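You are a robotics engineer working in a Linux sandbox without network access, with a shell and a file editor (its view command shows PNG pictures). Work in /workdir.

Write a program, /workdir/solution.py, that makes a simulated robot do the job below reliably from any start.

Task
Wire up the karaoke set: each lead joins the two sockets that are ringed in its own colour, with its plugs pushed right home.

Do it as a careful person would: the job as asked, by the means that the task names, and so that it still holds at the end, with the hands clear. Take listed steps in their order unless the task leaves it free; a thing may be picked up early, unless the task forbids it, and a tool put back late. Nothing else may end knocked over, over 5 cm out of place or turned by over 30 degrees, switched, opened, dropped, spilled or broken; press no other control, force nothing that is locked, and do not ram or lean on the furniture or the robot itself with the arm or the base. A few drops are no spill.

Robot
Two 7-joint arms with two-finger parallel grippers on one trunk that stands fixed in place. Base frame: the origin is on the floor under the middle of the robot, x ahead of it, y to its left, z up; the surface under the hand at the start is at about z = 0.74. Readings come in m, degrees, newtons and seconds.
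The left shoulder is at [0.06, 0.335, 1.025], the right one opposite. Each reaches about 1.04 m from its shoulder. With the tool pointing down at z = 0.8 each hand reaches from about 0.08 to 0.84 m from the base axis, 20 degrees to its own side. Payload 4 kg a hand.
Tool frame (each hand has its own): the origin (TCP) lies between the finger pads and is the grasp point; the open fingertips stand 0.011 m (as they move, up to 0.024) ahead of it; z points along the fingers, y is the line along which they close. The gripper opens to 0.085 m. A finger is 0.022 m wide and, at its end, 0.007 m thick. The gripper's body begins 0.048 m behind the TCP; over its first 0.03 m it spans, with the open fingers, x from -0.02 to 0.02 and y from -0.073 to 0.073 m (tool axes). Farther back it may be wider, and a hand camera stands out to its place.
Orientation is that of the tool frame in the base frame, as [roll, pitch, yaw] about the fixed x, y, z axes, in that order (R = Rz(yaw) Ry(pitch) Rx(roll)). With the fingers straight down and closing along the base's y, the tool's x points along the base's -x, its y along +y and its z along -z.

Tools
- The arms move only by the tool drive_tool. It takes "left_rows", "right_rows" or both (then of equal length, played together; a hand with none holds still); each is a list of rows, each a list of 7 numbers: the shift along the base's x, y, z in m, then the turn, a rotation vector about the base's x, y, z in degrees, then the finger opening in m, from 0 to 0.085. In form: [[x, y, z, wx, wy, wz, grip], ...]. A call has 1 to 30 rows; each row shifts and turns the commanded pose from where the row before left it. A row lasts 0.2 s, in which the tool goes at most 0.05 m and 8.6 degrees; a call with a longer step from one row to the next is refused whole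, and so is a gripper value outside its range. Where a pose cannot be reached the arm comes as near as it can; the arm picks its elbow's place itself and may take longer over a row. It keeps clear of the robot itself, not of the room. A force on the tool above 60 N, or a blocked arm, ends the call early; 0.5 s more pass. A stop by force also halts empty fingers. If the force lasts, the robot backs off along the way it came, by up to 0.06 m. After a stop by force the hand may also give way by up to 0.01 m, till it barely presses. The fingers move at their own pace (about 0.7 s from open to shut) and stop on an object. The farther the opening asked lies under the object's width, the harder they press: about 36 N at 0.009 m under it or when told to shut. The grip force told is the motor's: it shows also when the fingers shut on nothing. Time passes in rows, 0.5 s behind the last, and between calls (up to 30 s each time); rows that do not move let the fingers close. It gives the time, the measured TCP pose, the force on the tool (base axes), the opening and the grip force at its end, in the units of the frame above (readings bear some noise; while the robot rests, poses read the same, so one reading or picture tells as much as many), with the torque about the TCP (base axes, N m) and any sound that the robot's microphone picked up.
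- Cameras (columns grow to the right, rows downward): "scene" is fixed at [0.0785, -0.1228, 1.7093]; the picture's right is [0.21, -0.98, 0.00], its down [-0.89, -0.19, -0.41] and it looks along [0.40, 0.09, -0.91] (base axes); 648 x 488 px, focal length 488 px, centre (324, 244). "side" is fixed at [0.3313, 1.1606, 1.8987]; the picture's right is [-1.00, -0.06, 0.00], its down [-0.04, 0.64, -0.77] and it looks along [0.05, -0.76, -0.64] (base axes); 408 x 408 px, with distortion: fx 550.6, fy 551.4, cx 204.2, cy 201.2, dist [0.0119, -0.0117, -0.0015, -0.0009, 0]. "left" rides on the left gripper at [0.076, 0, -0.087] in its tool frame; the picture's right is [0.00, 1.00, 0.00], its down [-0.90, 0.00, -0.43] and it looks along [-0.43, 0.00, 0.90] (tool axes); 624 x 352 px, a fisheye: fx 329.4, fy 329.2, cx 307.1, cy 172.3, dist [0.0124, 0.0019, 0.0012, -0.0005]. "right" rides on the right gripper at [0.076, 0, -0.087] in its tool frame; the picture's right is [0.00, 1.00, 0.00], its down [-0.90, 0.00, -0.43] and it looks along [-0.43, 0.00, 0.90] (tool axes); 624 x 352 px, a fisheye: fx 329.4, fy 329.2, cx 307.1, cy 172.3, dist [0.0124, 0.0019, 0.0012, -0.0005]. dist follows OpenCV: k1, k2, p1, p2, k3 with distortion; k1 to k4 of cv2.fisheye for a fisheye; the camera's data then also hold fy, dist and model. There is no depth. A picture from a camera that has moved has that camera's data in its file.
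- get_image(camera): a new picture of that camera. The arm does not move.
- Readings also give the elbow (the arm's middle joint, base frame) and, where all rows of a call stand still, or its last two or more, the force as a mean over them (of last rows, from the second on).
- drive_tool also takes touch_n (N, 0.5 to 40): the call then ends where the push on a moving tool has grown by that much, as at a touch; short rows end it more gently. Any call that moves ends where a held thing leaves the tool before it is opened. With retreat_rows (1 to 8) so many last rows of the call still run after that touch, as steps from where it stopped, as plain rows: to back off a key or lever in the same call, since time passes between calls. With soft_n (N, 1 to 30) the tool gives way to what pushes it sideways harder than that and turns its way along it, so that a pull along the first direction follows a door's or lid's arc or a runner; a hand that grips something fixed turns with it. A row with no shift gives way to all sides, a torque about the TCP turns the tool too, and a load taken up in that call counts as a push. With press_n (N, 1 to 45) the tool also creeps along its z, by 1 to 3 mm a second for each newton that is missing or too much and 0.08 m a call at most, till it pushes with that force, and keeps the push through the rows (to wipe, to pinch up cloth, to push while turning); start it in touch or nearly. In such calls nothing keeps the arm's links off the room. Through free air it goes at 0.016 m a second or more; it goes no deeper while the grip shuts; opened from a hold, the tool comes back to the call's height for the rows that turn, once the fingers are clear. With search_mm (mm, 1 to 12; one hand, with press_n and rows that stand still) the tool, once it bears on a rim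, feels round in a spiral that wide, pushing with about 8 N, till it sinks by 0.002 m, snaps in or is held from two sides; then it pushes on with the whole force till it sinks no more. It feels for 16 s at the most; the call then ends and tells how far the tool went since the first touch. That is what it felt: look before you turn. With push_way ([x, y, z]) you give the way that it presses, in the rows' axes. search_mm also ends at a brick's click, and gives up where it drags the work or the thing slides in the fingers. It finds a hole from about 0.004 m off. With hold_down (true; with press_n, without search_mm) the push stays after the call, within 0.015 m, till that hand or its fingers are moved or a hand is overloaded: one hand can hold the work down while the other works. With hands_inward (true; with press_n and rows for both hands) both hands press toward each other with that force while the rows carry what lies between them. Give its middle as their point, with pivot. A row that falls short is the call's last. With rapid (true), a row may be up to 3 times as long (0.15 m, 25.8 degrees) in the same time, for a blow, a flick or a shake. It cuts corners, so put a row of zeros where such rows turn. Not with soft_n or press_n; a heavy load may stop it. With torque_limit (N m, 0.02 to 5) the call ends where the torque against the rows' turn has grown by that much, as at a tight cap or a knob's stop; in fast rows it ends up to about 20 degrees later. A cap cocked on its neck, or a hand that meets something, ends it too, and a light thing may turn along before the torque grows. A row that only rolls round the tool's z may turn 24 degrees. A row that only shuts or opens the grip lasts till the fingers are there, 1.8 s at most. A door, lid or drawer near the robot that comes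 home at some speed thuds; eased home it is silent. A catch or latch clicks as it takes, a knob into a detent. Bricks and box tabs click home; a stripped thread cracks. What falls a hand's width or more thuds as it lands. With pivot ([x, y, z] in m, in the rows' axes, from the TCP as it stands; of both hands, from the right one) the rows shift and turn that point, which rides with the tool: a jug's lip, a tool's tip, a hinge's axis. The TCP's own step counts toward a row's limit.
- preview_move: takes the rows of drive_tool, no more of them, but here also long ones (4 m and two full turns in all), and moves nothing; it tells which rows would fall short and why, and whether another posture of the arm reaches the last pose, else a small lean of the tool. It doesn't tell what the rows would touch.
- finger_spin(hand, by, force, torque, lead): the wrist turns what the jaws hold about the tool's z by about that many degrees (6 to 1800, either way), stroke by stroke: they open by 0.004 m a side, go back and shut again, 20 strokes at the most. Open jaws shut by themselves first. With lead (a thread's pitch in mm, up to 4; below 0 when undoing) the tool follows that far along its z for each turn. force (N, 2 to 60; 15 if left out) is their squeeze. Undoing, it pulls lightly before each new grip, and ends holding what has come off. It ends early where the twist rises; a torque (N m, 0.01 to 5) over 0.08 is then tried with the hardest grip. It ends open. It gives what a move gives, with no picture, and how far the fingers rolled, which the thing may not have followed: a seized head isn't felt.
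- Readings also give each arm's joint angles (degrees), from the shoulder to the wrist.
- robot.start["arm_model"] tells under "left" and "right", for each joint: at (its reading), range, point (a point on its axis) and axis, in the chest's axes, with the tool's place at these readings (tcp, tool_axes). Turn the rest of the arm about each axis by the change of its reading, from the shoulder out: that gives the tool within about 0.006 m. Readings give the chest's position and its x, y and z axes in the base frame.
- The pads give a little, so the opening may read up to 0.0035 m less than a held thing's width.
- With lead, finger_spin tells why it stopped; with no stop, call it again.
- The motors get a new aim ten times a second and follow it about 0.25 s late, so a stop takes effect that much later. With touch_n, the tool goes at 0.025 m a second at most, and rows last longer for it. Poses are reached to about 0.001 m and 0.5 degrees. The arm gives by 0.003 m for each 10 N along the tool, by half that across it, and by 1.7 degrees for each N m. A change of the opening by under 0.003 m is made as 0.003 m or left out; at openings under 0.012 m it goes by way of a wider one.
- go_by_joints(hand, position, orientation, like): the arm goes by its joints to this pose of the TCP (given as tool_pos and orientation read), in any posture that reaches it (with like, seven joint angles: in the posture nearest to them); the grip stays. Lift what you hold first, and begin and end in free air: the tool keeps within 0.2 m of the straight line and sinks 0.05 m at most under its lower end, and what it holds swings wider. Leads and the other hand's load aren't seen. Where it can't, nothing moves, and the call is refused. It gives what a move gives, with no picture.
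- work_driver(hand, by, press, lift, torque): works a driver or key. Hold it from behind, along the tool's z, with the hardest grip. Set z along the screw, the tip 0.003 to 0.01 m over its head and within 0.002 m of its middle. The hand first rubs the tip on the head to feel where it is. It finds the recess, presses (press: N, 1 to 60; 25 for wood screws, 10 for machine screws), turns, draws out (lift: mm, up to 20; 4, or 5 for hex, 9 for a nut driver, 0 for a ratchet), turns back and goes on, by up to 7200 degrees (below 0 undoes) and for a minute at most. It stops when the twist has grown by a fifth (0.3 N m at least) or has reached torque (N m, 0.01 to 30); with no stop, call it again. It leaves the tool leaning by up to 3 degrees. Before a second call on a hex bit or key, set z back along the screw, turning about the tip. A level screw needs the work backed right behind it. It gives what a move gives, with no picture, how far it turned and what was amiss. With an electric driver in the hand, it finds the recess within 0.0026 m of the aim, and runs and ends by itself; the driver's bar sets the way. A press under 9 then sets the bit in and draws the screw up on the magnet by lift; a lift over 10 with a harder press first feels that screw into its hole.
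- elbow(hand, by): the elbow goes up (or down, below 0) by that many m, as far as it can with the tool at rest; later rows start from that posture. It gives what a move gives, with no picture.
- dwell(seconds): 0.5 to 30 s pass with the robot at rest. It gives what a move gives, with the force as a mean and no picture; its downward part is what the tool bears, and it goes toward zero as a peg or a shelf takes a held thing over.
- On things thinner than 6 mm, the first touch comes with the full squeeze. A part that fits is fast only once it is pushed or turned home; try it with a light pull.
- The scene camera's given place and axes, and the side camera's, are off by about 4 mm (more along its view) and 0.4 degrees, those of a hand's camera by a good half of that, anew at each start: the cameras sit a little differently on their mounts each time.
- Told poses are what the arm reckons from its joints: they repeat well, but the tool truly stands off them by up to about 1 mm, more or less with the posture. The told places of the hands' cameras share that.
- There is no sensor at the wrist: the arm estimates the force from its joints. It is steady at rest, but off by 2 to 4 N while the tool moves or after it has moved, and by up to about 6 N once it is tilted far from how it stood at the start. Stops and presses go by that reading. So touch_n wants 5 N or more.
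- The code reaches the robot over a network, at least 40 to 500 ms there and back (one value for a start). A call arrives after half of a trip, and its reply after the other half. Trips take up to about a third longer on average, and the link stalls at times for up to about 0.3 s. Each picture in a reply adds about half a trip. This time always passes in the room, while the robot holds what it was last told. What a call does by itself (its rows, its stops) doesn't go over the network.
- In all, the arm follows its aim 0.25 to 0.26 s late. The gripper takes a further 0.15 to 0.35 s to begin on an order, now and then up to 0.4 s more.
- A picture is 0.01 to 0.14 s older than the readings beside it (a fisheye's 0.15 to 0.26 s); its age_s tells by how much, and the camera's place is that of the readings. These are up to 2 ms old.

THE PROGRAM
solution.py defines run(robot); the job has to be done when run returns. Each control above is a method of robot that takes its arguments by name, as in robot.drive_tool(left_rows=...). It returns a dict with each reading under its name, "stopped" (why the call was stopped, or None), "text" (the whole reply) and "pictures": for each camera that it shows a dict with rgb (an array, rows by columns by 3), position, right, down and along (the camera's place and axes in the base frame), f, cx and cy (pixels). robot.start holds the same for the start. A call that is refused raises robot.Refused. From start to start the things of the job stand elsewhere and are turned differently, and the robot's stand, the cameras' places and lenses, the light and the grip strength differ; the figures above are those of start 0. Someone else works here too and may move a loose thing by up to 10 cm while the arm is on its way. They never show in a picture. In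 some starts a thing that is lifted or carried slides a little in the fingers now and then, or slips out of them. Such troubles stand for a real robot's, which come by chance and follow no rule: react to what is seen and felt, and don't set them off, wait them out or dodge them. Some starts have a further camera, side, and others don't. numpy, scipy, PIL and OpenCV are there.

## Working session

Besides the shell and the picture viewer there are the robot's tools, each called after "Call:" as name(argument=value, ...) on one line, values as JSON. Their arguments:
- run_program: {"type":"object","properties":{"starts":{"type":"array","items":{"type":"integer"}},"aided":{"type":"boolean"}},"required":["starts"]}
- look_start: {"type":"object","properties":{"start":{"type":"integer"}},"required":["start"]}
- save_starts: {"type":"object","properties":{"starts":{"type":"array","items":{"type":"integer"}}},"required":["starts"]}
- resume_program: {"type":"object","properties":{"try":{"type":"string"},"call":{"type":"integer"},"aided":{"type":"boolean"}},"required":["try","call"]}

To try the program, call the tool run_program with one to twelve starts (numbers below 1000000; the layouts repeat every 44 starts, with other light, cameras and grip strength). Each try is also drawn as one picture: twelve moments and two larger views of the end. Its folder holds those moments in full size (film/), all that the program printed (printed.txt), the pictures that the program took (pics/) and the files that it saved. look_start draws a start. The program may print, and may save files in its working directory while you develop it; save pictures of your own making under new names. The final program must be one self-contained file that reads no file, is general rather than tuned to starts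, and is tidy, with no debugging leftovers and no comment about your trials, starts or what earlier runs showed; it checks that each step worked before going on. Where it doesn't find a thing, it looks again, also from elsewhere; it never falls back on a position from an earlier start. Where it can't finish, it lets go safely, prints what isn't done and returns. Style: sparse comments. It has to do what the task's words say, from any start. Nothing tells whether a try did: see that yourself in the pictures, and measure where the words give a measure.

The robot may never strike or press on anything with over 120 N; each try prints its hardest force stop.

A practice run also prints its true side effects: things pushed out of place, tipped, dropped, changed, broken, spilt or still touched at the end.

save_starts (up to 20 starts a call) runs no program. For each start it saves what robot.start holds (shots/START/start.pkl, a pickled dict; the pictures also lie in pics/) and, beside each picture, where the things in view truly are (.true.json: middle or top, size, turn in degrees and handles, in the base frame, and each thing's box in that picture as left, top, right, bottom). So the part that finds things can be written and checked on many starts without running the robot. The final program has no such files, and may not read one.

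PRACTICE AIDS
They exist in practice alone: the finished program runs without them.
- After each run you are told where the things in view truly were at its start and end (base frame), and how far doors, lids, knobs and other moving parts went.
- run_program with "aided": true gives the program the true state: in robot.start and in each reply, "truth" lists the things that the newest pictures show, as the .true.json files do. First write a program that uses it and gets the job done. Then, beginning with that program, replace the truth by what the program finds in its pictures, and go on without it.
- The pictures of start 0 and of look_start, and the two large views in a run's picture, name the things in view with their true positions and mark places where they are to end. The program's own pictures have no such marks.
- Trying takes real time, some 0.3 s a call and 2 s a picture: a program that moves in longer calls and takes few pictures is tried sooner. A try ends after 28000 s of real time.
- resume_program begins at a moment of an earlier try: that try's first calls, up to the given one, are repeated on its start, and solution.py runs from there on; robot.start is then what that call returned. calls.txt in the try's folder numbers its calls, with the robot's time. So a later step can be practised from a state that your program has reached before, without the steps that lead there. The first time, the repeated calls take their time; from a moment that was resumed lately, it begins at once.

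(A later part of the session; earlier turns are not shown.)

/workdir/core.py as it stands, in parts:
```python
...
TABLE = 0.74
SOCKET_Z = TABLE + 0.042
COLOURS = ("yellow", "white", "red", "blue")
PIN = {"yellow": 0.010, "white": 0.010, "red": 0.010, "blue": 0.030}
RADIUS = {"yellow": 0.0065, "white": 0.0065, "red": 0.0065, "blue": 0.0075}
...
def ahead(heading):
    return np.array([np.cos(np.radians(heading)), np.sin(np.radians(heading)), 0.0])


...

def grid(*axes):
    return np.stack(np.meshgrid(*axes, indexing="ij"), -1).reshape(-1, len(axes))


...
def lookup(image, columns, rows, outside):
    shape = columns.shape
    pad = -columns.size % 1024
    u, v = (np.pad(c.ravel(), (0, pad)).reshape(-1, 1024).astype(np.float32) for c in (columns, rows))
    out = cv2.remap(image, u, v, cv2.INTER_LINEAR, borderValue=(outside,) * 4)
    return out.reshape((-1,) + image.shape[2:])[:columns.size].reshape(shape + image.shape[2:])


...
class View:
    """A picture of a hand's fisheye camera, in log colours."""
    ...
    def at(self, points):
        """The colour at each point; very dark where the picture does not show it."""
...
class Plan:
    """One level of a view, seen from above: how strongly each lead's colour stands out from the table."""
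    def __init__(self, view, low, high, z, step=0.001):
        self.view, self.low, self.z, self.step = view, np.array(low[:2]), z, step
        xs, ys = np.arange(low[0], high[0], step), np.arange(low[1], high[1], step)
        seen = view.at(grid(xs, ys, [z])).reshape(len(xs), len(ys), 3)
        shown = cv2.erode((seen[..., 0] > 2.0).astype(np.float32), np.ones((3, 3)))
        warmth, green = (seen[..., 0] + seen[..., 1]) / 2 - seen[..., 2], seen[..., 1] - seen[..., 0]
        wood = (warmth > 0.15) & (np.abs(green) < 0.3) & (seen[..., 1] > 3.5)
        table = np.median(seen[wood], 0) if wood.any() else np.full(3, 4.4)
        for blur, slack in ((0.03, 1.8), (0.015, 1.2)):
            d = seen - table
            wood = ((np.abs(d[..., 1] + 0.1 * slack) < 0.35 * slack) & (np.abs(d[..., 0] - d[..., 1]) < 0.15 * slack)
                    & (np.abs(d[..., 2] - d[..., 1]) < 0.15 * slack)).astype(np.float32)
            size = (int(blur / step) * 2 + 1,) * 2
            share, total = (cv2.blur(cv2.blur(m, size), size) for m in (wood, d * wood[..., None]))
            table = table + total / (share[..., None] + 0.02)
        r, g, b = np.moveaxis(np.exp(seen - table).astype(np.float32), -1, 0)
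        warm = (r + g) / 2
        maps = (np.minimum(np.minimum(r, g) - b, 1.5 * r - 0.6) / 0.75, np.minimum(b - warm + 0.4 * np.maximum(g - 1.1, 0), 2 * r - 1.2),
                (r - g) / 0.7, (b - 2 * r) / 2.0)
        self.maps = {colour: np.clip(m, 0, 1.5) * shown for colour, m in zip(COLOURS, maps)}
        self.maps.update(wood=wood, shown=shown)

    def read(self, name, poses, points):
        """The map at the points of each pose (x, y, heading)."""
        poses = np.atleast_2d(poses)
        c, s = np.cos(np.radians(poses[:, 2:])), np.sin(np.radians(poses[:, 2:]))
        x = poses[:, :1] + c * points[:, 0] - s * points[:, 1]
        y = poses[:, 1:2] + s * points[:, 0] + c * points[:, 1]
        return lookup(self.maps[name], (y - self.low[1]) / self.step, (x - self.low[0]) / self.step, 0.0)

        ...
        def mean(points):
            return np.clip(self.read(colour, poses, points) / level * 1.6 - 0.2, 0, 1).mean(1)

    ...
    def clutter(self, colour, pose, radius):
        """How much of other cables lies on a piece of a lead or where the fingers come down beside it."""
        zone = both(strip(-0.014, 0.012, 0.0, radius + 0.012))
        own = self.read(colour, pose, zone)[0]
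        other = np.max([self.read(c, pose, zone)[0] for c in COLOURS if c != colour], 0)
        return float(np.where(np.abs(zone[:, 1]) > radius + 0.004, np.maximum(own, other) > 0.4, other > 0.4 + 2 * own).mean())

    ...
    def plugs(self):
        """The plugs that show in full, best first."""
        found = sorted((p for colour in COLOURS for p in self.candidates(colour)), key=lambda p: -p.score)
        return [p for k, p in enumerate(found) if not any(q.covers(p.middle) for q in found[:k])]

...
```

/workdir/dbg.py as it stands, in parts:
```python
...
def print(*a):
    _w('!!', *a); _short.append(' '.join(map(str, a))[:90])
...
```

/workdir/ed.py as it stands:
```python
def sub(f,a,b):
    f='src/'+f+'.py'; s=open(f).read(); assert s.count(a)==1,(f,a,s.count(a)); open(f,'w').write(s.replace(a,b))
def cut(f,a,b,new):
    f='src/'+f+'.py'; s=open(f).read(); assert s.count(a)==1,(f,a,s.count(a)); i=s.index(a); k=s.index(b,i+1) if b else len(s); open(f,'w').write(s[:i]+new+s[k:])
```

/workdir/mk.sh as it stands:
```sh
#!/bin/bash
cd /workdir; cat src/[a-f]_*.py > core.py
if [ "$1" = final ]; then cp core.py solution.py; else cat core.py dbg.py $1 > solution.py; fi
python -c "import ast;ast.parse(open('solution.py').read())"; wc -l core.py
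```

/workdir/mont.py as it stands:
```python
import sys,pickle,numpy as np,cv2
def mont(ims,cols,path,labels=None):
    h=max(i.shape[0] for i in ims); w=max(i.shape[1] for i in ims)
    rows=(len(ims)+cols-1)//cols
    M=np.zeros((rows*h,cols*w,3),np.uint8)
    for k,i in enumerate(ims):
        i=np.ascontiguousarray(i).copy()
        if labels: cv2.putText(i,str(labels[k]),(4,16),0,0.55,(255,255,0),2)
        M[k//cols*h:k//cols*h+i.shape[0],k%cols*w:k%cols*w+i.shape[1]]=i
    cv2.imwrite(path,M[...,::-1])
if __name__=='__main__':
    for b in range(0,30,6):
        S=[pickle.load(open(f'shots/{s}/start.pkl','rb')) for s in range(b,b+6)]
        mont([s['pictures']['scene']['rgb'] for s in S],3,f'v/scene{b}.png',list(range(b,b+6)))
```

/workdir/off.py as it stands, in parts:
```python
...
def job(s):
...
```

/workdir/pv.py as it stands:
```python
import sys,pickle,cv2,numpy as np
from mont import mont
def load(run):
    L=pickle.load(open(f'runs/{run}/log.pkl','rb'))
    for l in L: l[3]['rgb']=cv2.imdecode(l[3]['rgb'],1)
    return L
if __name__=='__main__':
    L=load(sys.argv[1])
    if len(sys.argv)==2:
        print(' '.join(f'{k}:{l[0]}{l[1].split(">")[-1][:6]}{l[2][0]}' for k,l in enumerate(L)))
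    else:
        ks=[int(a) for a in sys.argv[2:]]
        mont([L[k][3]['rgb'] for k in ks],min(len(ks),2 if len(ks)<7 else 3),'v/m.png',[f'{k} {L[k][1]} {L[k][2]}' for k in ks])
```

```bash
cd /workdir; cat > top.py <<'E'
"""top.py run idx... : top-down mosaics of survey pairs (left idx given)"""
from off import *
import pv,sys
from mont import mont
def top(L,k,step=.0015,z=TABLE+.007):
    vs=[View(L[i][3]) for i in ((k,k+1) if k+1<len(L) and L[k][2]=='left' and L[k+1][2]=='right' and 'survey' in L[k][1] else (k,))]
    e=vs[0].eye
    if len(vs)==2: xs=np.arange(e[0]+.3,e[0]-.14,-step); ys=np.arange(e[1]+.25,e[1]-.7,-step)
    else: xs=np.arange(e[0]+.25,e[0]-.15,-step/1.5); ys=np.arange(e[1]+.3,e[1]-.3,-step/1.5)
    pts=grid(xs,ys,[z]); ims=[np.clip(np.exp(v.at(pts).reshape(len(xs),len(ys),3))-8,0,255) for v in vs]
    ims=[np.clip(i*(100/max(20,np.median(i[i.sum(-1)>30].mean(-1)))),0,255) for i in ims]
    im=ims[0]
    if len(vs)==2:
        m=(ys>(vs[0].eye[1]+vs[1].eye[1])/2)[None,:,None]; im=np.where(m,ims[0],ims[1])
    im=np.ascontiguousarray(im.astype(np.uint8))
    for y in np.arange(-.5,.5,.1):
        u=int((ys[0]-y)/(ys[0]-ys[1]));cv2.putText(im,f'{y:.1f}',(u-10,im.shape[0]-3),0,.33,(255,255,255),1)
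    for x in np.arange(.2,.8,.1):
        u=int((xs[0]-x)/(xs[0]-xs[1]));cv2.putText(im,f'{x:.1f}',(0,u+3),0,.33,(255,255,255),1)
    return im
if __name__=='__main__':
    ims=[];names=[]
    for a in sys.argv[1:]:
        if 'start' in a: L=pv.load(a); r=a
        elif a=='all':
            for k,l in enumerate(L):
                if 'survey' in l[1] and l[2]=='left': ims.append(top(L,k,.002));names.append(f'{r[4:]}:{k}')
        else: ims.append(top(L,int(a)));names.append(f'{r[4:]}:{a}')
    mont(ims,2 if len(ims)<9 else 3,'v/m.png',names)
E
python top.py 017_start0 20 53 218 239 018_start2 19 46 54 72
```

```text
(no output)
```

View /workdir/v/m.png

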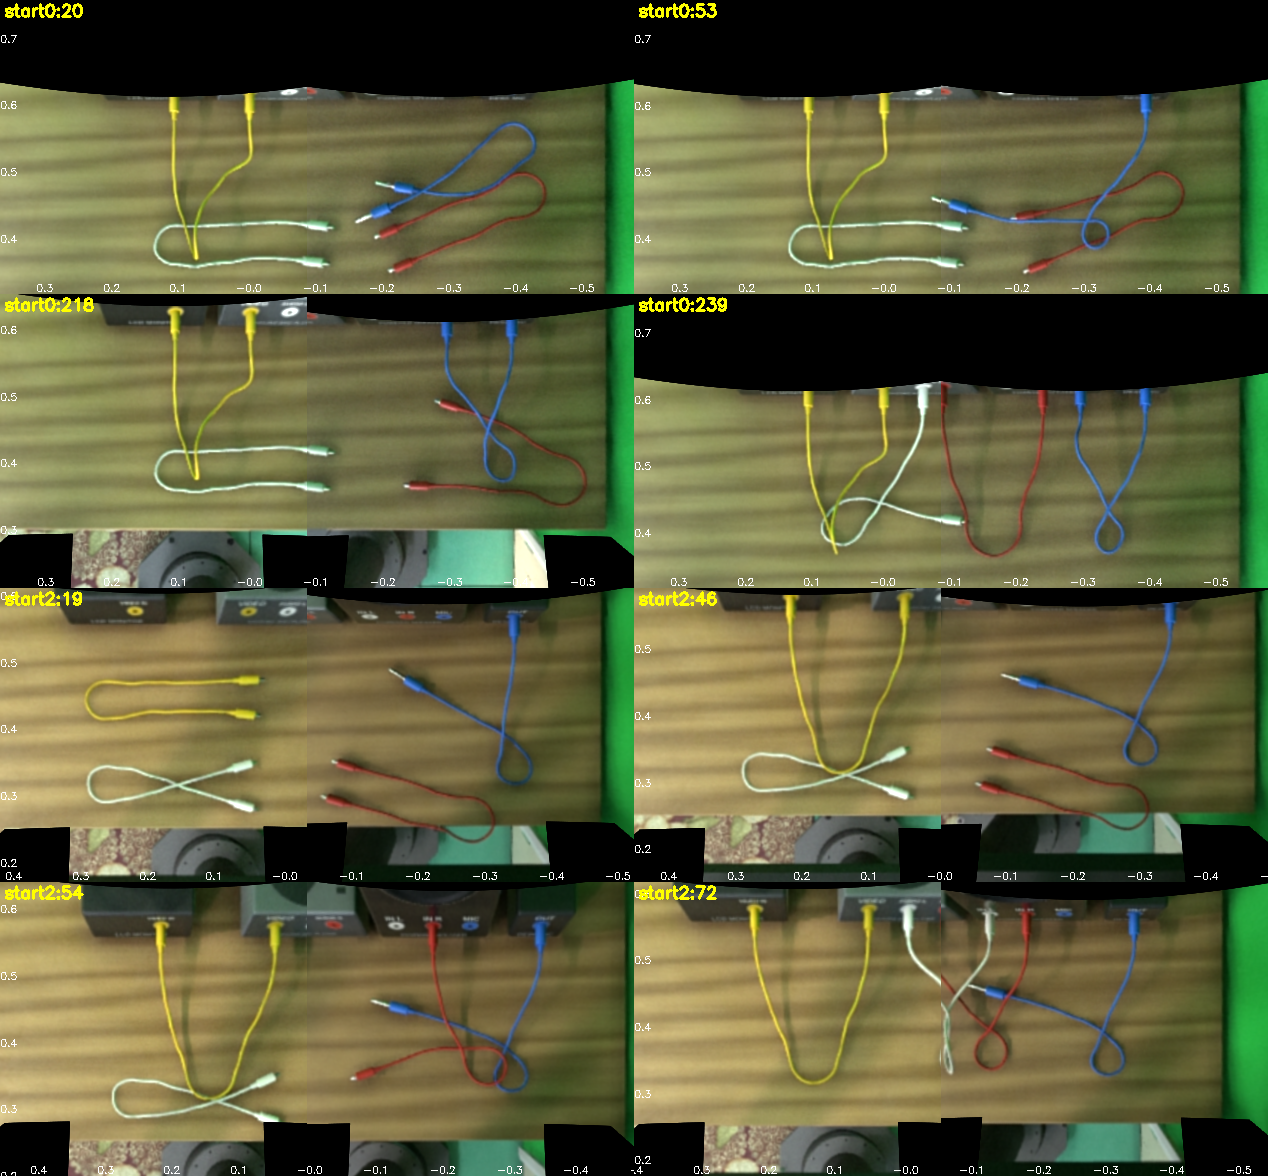

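```bash
cd /workdir; python - <<'E'
import re,glob
for f in ['runs/018_start2/log.txt','runs/018_start3/log.txt','runs/018_start1/log.txt','runs/017_start0/log.txt']:
    L=open(f).read().split('\n'); out=None
    for l in L:
        if l.startswith('+ plug_in'): name=l[10:60]; sx=float(re.search(r'\[(0\.\d+),',l).group(1)); out=[]
        m=re.match(r'\d+ plug_in>push\S* . dr t \S+ \[(\S+), (\S+), (\S+)\].* F \[(\S+), (\S+), (\S+)\]',l)
        if m: out.append((float(m.group(1)),float(m.group(4)),'snap' in l or 'click' in l))
        if l.startswith('- plug_in') and out:
            x0=out[-1][0]; print(name[:28],' '.join(f'{(x0-x)*1000:.0f}:{-F:.0f}{"*" if s else ""}' for x,F,s in out[-12:]))
E
cat > t9.py <<'E'
from off import *
import itertools
def depth(j,c,p,m=.02):
    S=[s.place for s in j.sockets if s.colour==c]; y=(S[0][1]+S[1][1])/2; h=abs(S[0][1]-S[1][1])/2
    pts=[p.middle+k*ahead(p.heading) for k in (-.04,0,.014+PIN[p.colour])]
    return any(((j.face-q[0])/(.24+m))**4+((q[1]-y)/(h+m))**2<1 for q in pts)
for s in range(30):
    try:j,P=job(s)
    except Exception: continue
    def n(o): return sum(depth(j,c,p,.012) for k,c in enumerate(o) for p in P if p.colour in o[k+1:])
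    R={''.join(c[0] for c in o):n(('blue',)+o) for o in itertools.permutations(('red','white','yellow'))}
    print(s,len(P),R)
E
python t9.py
```

```text
[right <blue@microphone [0.5 20:6 16:5 14:5 13:10 12:12 11:15 11:21 8:20 6:22 2:18 0:19* 0:3
[left <yellow@screen [0.5611 13:1 10:0 8:2 6:5 5:8 5:11 4:15 0:13* 0:4
[left <yellow@player [0.5608 12:-0 9:1 7:4 6:6 4:9 3:13 0:13* 0:3
[left <red@speaker [0.5624,  15:2 12:1 9:1 7:3 6:6 5:9 4:11 3:13 0:13* 0:3
[right <red@player [0.5603,  15:-0 13:-1 10:-1 9:3 7:7 6:10 5:14 5:18 4:22 0:19* 0:2
[left <white@player [0.5604, 13:0 9:1 8:4 7:6 6:8 5:11 4:14 2:14 0:15* 0:3
[left <white@speaker [0.56,  15:-0 12:2 10:3 9:6 7:8 6:11 6:14 5:18 0:15* 0:3
[left <yellow@screen [0.6106 11:-2 8:-4 7:1 5:4 4:5 3:9 0:8* 0:-1
[left <yellow@player [0.6099 13:-2 11:-0 9:0 7:3 6:5 5:8 4:12 0:11* 0:1
[left <white@player [0.6086, 14:-2 11:-2 9:2 7:6 7:7 6:10 5:10 4:15 4:19 -0:17* 0:1
[right <white@speaker [0.611 14:-0 11:-1 8:-1 6:0 4:3 3:6 0:9* 0:2
[right <red@player [0.6103,  15:-1 12:-1 9:0 8:4 7:7 6:10 5:12 5:14 5:18 4:21 0:20* 0:4
[left <red@speaker [0.6102,  12:-2 9:-1 8:-1 6:2 5:7 4:7 0:7* 0:-1
[left <blue@microphone [0.61 20:1 18:0 14:0 12:3 11:6 9:8 9:9 6:9 3:10 1:10 0:11* 0:-3
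[left <yellow@screen [0.5631 13:2 10:1 8:3 7:7 6:10 5:15 4:20 0:18* 0:2
[left <yellow@player [0.5626 13:2 10:1 8:3 7:6 5:7 3:8 0:9* 0:3
[right <blue@microphone [0.5 29:1 23:3 20:4 16:6 12:7 11:10 11:13 10:18 7:16 4:16 0:17* 0:4
[left <white@player [0.5625, 11:0 8:1 7:4 6:8 4:10 3:12 0:11* 0:2
[left <yellow@screen [0.61,  17:0 15:1 11:2 10:6 9:8 7:12 7:16 6:20 5:24 0:19* 0:4
[left <yellow@player [0.6095 14:2 11:2 9:3 7:7 6:9 4:10 3:13 0:13* 0:6
[right <blue@microphone [0.6 24:-1 20:4 17:3 15:3 13:6 12:7 11:11 10:15 4:8 2:9 0:12* 0:1
[left <blue@speaker [0.6091, 21:2 19:6 14:5 14:7 12:10 11:11 10:13 7:11 6:11 2:12 0:12* 0:3
[right <red@player [0.6091,  14:-0 11:-0 9:3 8:7 6:10 6:12 5:16 2:15 0:15* 0:4
[right <red@speaker [0.6088, 13:-1 10:1 8:1 6:6 4:8 3:11 2:15 0:15* 0:2
[left <white@player [0.6101, 15:-0 12:0 9:-0 7:3 6:6 5:10 4:13 4:16 -0:16* 0:4
[left <white@speaker [0.6097 16:1 12:0 10:4 9:6 8:8 7:12 7:14 6:19 6:22 1:19 -0:23* 0:5
0 8 {'rwy': 1, 'ryw': 1, 'wry': 0, 'wyr': 0, 'yrw': 1, 'ywr': 0}
1 8 {'rwy': 1, 'ryw': 2, 'wry': 2, 'wyr': 2, 'yrw': 2, 'ywr': 3}
2 8 {'rwy': 0, 'ryw': 1, 'wry': 1, 'wyr': 1, 'yrw': 1, 'ywr': 2}
3 8 {'rwy': 4, 'ryw': 4, 'wry': 4, 'wyr': 4, 'yrw': 4, 'ywr': 4}
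5 8 {'rwy': 4, 'ryw': 2, 'wry': 4, 'wyr': 4, 'yrw': 2, 'ywr': 2}
6 8 {'rwy': 2, 'ryw': 1, 'wry': 3, 'wyr': 3, 'yrw': 1, 'ywr': 2}
7 8 {'rwy': 0, 'ryw': 2, 'wry': 2, 'wyr': 2, 'yrw': 2, 'ywr': 4}
9 8 {'rwy': 0, 'ryw': 1, 'wry': 2, 'wyr': 2, 'yrw': 1, 'ywr': 3}
11 8 {'rwy': 0, 'ryw': 2, 'wry': 1, 'wyr': 1, 'yrw': 2, 'ywr': 3}
13 8 {'rwy': 0, 'ryw': 1, 'wry': 1, 'wyr': 1, 'yrw': 1, 'ywr': 2}
14 8 {'rwy': 0, 'ryw': 0, 'wry': 0, 'wyr': 0, 'yrw': 0, 'ywr': 0}
15 8 {'rwy': 3, 'ryw': 1, 'wry': 3, 'wyr': 3, 'yrw': 1, 'ywr': 1}
16 8 {'rwy': 0, 'ryw': 1, 'wry': 1, 'wyr': 1, 'yrw': 1, 'ywr': 2}
19 8 {'rwy': 1, 'ryw': 1, 'wry': 1, 'wyr': 1, 'yrw': 1, 'ywr': 1}
20 8 {'rwy': 0, 'ryw': 1, 'wry': 2, 'wyr': 2, 'yrw': 1, 'ywr': 3}
22 8 {'rwy': 0, 'ryw': 0, 'wry': 2, 'wyr': 2, 'yrw': 0, 'ywr': 2}
25 8 {'rwy': 2, 'ryw': 0, 'wry': 3, 'wyr': 3, 'yrw': 0, 'ywr': 1}
27 8 {'rwy': 1, 'ryw': 1, 'wry': 3, 'wyr': 3, 'yrw': 1, 'ywr': 3}
28 8 {'rwy': 0, 'ryw': 0, 'wry': 1, 'wyr': 1, 'yrw': 0, 'ywr': 1}
29 8 {'rwy': 1, 'ryw': 1, 'wry': 1, 'wyr': 1, 'yrw': 1, 'ywr': 1}
```

```bash
cd /workdir; cp -r src src_018; cat > e5.py <<'E'
from ed import *
sub('a_geom','''def grid(*axes):''','''def spread(poses, points):
    """The x and y of points given in the frame of each pose (x, y, heading)."""
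    poses = np.atleast_2d(poses)
    c, s = np.cos(np.radians(poses[:, 2:])), np.sin(np.radians(poses[:, 2:]))
    return poses[:, :1] + c * points[:, 0] - s * points[:, 1], poses[:, 1:2] + s * points[:, 0] + c * points[:, 1]


def grid(*axes):''')
sub('a_geom','''COLOURS = ("yellow", "white", "red", "blue")''','''COLOURS = ("yellow", "white", "red", "blue")''')
cut('c_see','''        poses = np.atleast_2d(poses)
        c, s = np.cos''','''        return lookup(self.maps[name]''','''        x, y = spread(poses, points)
''')
sub('c_see','''        self.maps.update(wood=wood, shown=shown)''','''        halo = cv2.dilate(self.maps["blue"], np.ones((int(0.006 / step) | 1,) * 2))
        self.maps.update(wood=wood, shown=shown, white=np.maximum(self.maps["white"] - 2 * np.maximum(halo - 0.05, 0), 0))''')
open('t10.py','w').write('''from off import *
import pv,sys
for r in sys.argv[1:]:
    L=pv.load(r)
    for k,l in enumerate(L):
        if 'survey' in l[1] and k<60 or 'find_again' in l[1]:
            v=View(l[3]); e=v.eye
            if 'survey' in l[1]: plan=Plan(v,(e[0]-.12,e[1]-.35),(e[0]+.25,e[1]+.35),TABLE+.007)
            else: plan=Plan(v,e-.15,e+.15,TABLE+.007,.0007)
            print(r,k,l[1][-6:],' '.join(f'{p.colour[0]}{p.middle[1]:.2f}:{p.score:.2f}/{plan.clutter(p.colour,p.pose,RADIUS[p.colour]):.2f}' for p in plan.plugs()))
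''')
E
python e5.py; ./mk.sh; python t10.py 018_start2 | head -50
```

```text
1189 core.py
018_start2 7 survey w0.06:0.85/0.00 w0.06:0.79/0.00 r-0.09:0.77/0.00 r-0.08:0.77/0.00 b-0.13:0.73/0.00 b-0.14:0.73/0.00 y0.05:0.71/0.00 y0.06:0.70/0.00 y0.26:0.49/0.00 y0.20:0.47/0.00 y0.25:0.45/0.00
018_start2 8 survey y0.06:0.77/0.00 w0.06:0.76/0.00 y0.05:0.75/0.00 r-0.09:0.75/0.00 b-0.14:0.74/0.00 b-0.13:0.73/0.00 w-0.13:0.42/0.00
018_start2 9 _again b-0.15:0.89/0.00 b-0.14:0.84/0.00 r-0.10:0.78/0.00 w-0.14:0.51/0.12
018_start2 10 survey w0.06:0.86/0.00 w0.06:0.79/0.00 r-0.09:0.78/0.00 r-0.08:0.77/0.00 b-0.14:0.73/0.00 b-0.10:0.73/0.00 y0.05:0.71/0.00 y0.06:0.70/0.00 y0.28:0.49/0.00 y0.27:0.48/0.00 y0.20:0.47/0.00 y0.10:0.41/0.00
018_start2 11 survey y0.05:0.81/0.00 r-0.09:0.79/0.00 y0.06:0.78/0.00 w0.06:0.73/0.00 b-0.14:0.72/0.00 b-0.10:0.64/0.00 w-0.35:0.47/0.05 w-0.13:0.41/0.00
018_start2 12 _again b-0.10:0.82/0.00
018_start2 13 survey w0.06:0.85/0.00 w0.06:0.80/0.00 r-0.09:0.78/0.00 r-0.08:0.76/0.00 b-0.12:0.75/0.00 b-0.14:0.75/0.00 y0.05:0.72/0.00 y0.06:0.70/0.00 y0.26:0.50/0.00 y0.27:0.48/0.00 y0.20:0.47/0.00
018_start2 14 survey r-0.09:0.80/0.00 y0.05:0.78/0.00 y0.06:0.78/0.00 w0.06:0.75/0.00 b-0.14:0.70/0.00 b-0.12:0.69/0.00 w-0.13:0.44/0.00
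018_start2 15 _again b-0.12:0.83/0.00 w-0.14:0.52/0.10 r-0.04:0.49/0.13 r-0.20:0.49/0.11
018_start2 19 survey w0.06:0.85/0.00 w0.06:0.78/0.00 r-0.09:0.78/0.00 r-0.08:0.77/0.00 y0.05:0.73/0.00 y0.06:0.70/0.00 y0.26:0.50/0.00 y0.23:0.47/0.00 y0.28:0.46/0.00 y0.20:0.45/0.00
018_start2 20 survey b-0.35:0.81/0.00 y0.06:0.78/0.00 r-0.10:0.77/0.00 y0.05:0.77/0.00 w0.06:0.75/0.00 b-0.20:0.69/0.00 w-0.37:0.47/0.00 w-0.12:0.43/0.00
018_start2 21 _again b-0.20:0.80/0.00 r-0.10:0.77/0.00 r-0.19:0.44/0.16
018_start2 22 survey w0.06:0.86/0.00 w0.06:0.79/0.00 r-0.09:0.77/0.00 r-0.08:0.77/0.00 b-0.12:0.75/0.00 y0.05:0.72/0.00 y0.06:0.69/0.00 y0.26:0.49/0.00 y0.27:0.49/0.00 y0.20:0.47/0.00
018_start2 23 survey b-0.35:0.80/0.00 y0.06:0.79/0.00 r-0.09:0.78/0.00 y0.05:0.76/0.00 w0.06:0.72/0.00 b-0.12:0.71/0.00 w-0.38:0.56/0.00 w-0.13:0.42/0.00
018_start2 24 _again b-0.12:0.81/0.00 w-0.15:0.52/0.11
018_start2 25 survey w0.06:0.85/0.00 w0.06:0.79/0.00 r-0.08:0.77/0.00 r-0.09:0.77/0.00 y0.05:0.72/0.00 y0.06:0.71/0.00 b-0.14:0.69/0.00 y0.26:0.49/0.00 y0.19:0.47/0.00 y0.27:0.47/0.00 y0.24:0.45/0.00
018_start2 26 survey b-0.35:0.79/0.00 y0.05:0.78/0.00 r-0.10:0.76/0.00 y0.06:0.76/0.00 w0.06:0.74/0.00 b-0.14:0.68/0.00 w-0.37:0.52/0.00 w-0.13:0.44/0.00
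018_start2 27 _again b-0.15:0.86/0.00 r-0.10:0.78/0.00
018_start2 28 survey w0.06:0.82/0.00 w0.06:0.81/0.00 r-0.09:0.76/0.00 r-0.08:0.75/0.00 y0.05:0.72/0.00 y0.06:0.71/0.00 y0.26:0.53/0.00 y0.28:0.51/0.00 y0.21:0.45/0.00 y0.23:0.43/0.00 y0.18:0.42/0.00
018_start2 29 survey b-0.35:0.82/0.00 y0.06:0.78/0.00 r-0.09:0.77/0.00 y0.05:0.76/0.00 w0.06:0.73/0.00 b-0.16:0.70/0.00 w-0.37:0.48/0.00 w-0.13:0.45/0.00 w-0.32:0.40/0.00
018_start2 30 _again b-0.16:0.80/0.00 r-0.10:0.78/0.00 w-0.14:0.47/0.13 r-0.20:0.42/0.14
018_start2 31 survey w0.06:0.85/0.00 w0.06:0.78/0.00 r-0.09:0.76/0.00 y0.05:0.73/0.00 r-0.08:0.73/0.00 y0.06:0.71/0.00 b-0.12:0.70/0.00 y0.23:0.48/0.00 y0.28:0.47/0.00 y0.28:0.47/0.00 y0.20:0.46/0.00 y0.10:0.41/0.00 y0.24:0.41/0.00 y0.19:0.41/0.00
018_start2 32 survey b-0.35:0.80/0.00 y0.05:0.80/0.00 r-0.09:0.78/0.00 y0.06:0.77/0.00 w0.06:0.76/0.00 b-0.12:0.70/0.00 w-0.22:0.41/0.02
018_start2 33 _again b-0.13:0.83/0.00
018_start2 34 survey w0.06:0.85/0.00 w0.06:0.80/0.00 r-0.08:0.75/0.00 r-0.09:0.75/0.00 y0.06:0.74/0.00 y0.05:0.73/0.00 y0.28:0.49/0.00 y0.26:0.49/0.00 y0.20:0.47/0.00 y0.23:0.45/0.00
018_start2 35 survey b-0.35:0.83/0.00 y0.05:0.80/0.00 y0.06:0.78/0.00 r-0.10:0.76/0.00 w0.06:0.76/0.00 b-0.14:0.72/0.00 w-0.37:0.54/0.00 w-0.13:0.42/0.00
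018_start2 36 _again y0.05:0.89/0.00 y0.05:0.83/0.00 w-0.01:0.57/0.18
018_start2 40 survey w0.06:0.83/0.00 y0.11:0.78/0.00 r-0.09:0.76/0.00 r-0.08:0.75/0.00 y0.24:0.44/0.00 y0.23:0.44/0.00 y0.31:0.44/0.05 y0.22:0.42/0.00
018_start2 41 survey r-0.08:0.79/0.00 r-0.10:0.76/0.00 b-0.14:0.72/0.00 w0.06:0.70/0.00
018_start2 42 _again y0.10:0.91/0.00 w0.06:0.72/0.00 w0.06:0.59/0.00
018_start2 46 survey w0.06:0.89/0.00 w0.06:0.82/0.00 r-0.09:0.75/0.00 r-0.08:0.75/0.00 y0.12:0.52/0.11 y0.06:0.48/0.00 y0.22:0.47/0.00 y0.18:0.46/0.01 w0.16:0.46/0.00 y0.08:0.44/0.00 y0.20:0.41/0.00 y0.16:0.41/0.16 w0.19:0.41/0.08
018_start2 47 survey w0.06:0.80/0.00 r-0.09:0.76/0.00 b-0.14:0.74/0.00 y0.08:0.61/0.01 y0.08:0.46/0.00 y0.10:0.44/0.00 y0.09:0.40/0.00
018_start2 48 survey w0.06:0.89/0.00 w0.06:0.82/0.00 r-0.09:0.76/0.00 b-0.14:0.76/0.00 r-0.08:0.74/0.00 y0.12:0.52/0.12 w0.14:0.48/0.00 y0.08:0.47/0.00 y0.06:0.44/0.00 y0.18:0.44/0.02 y0.22:0.44/0.00 y0.20:0.42/0.00 y0.10:0.42/0.00 y0.16:0.41/0.08 w0.19:0.40/0.05
018_start2 49 survey w0.06:0.77/0.00 r-0.10:0.76/0.00 b-0.14:0.72/0.00
018_start2 50 _again r-0.10:0.90/0.00 r-0.08:0.84/0.00
018_start2 54 survey w0.06:0.88/0.00 r-0.09:0.78/0.00 y0.05:0.73/0.02 y0.22:0.69/0.01 y0.12:0.52/0.10 y0.06:0.50/0.00 y0.07:0.46/0.00 y0.19:0.44/0.00 y0.18:0.44/0.04 y0.09:0.42/0.00 w0.19:0.41/0.07
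018_start2 55 survey r-0.09:0.81/0.00 w0.06:0.80/0.00 b-0.35:0.77/0.02 b-0.14:0.72/0.00 r-0.19:0.70/0.02 y0.08:0.64/0.01 w0.06:0.62/0.00 y0.12:0.52/0.04 y0.08:0.47/0.00 y0.09:0.46/0.00 r-0.28:0.46/0.00 r-0.27:0.42/0.00
018_start2 56 _again r-0.09:0.91/0.00
018_start2 62 _again w0.05:0.80/0.00
018_start2 68 _again w-0.06:0.76/0.00
018_start2 74 _again b-0.14:0.70/0.00 w-0.14:0.56/0.05 w-0.07:0.51/0.00
018_start2 77 _again b-0.14:0.69/0.03 r-0.04:0.69/0.07 w-0.14:0.63/0.07 w-0.08:0.55/0.00
018_start2 80 _again r-0.04:0.70/0.08 b-0.13:0.69/0.02 w-0.15:0.63/0.06 w-0.07:0.53/0.00
018_start2 83 _again b-0.13:0.70/0.04
018_start2 86 _again b-0.20:0.79/0.00 w-0.18:0.50/0.00
018_start2 89 _again b-0.19:0.79/0.00 w-0.18:0.44/0.00
018_start2 92 _again b-0.18:0.74/0.00 w-0.07:0.44/0.00
018_start2 95 _again b-0.18:0.74/0.00
018_start2 102 _again b-0.17:0.74/0.00
018_start2 105 _again b-0.17:0.75/0.01
```

```bash
cd /workdir; python - <<'E'
import pv,cv2
from mont import mont
L=pv.load('018_start2'); ks=[16,17,18,37,38,39,51,52,53,69,70,71]
mont([cv2.resize(L[k][3]['rgb'][40:300,157:457],None,fx=1,fy=1) for k in ks],6,'v/m.png',[f'{k} {L[k][1][-8:]}' for k in ks])
E
```

```text
(no output)
```

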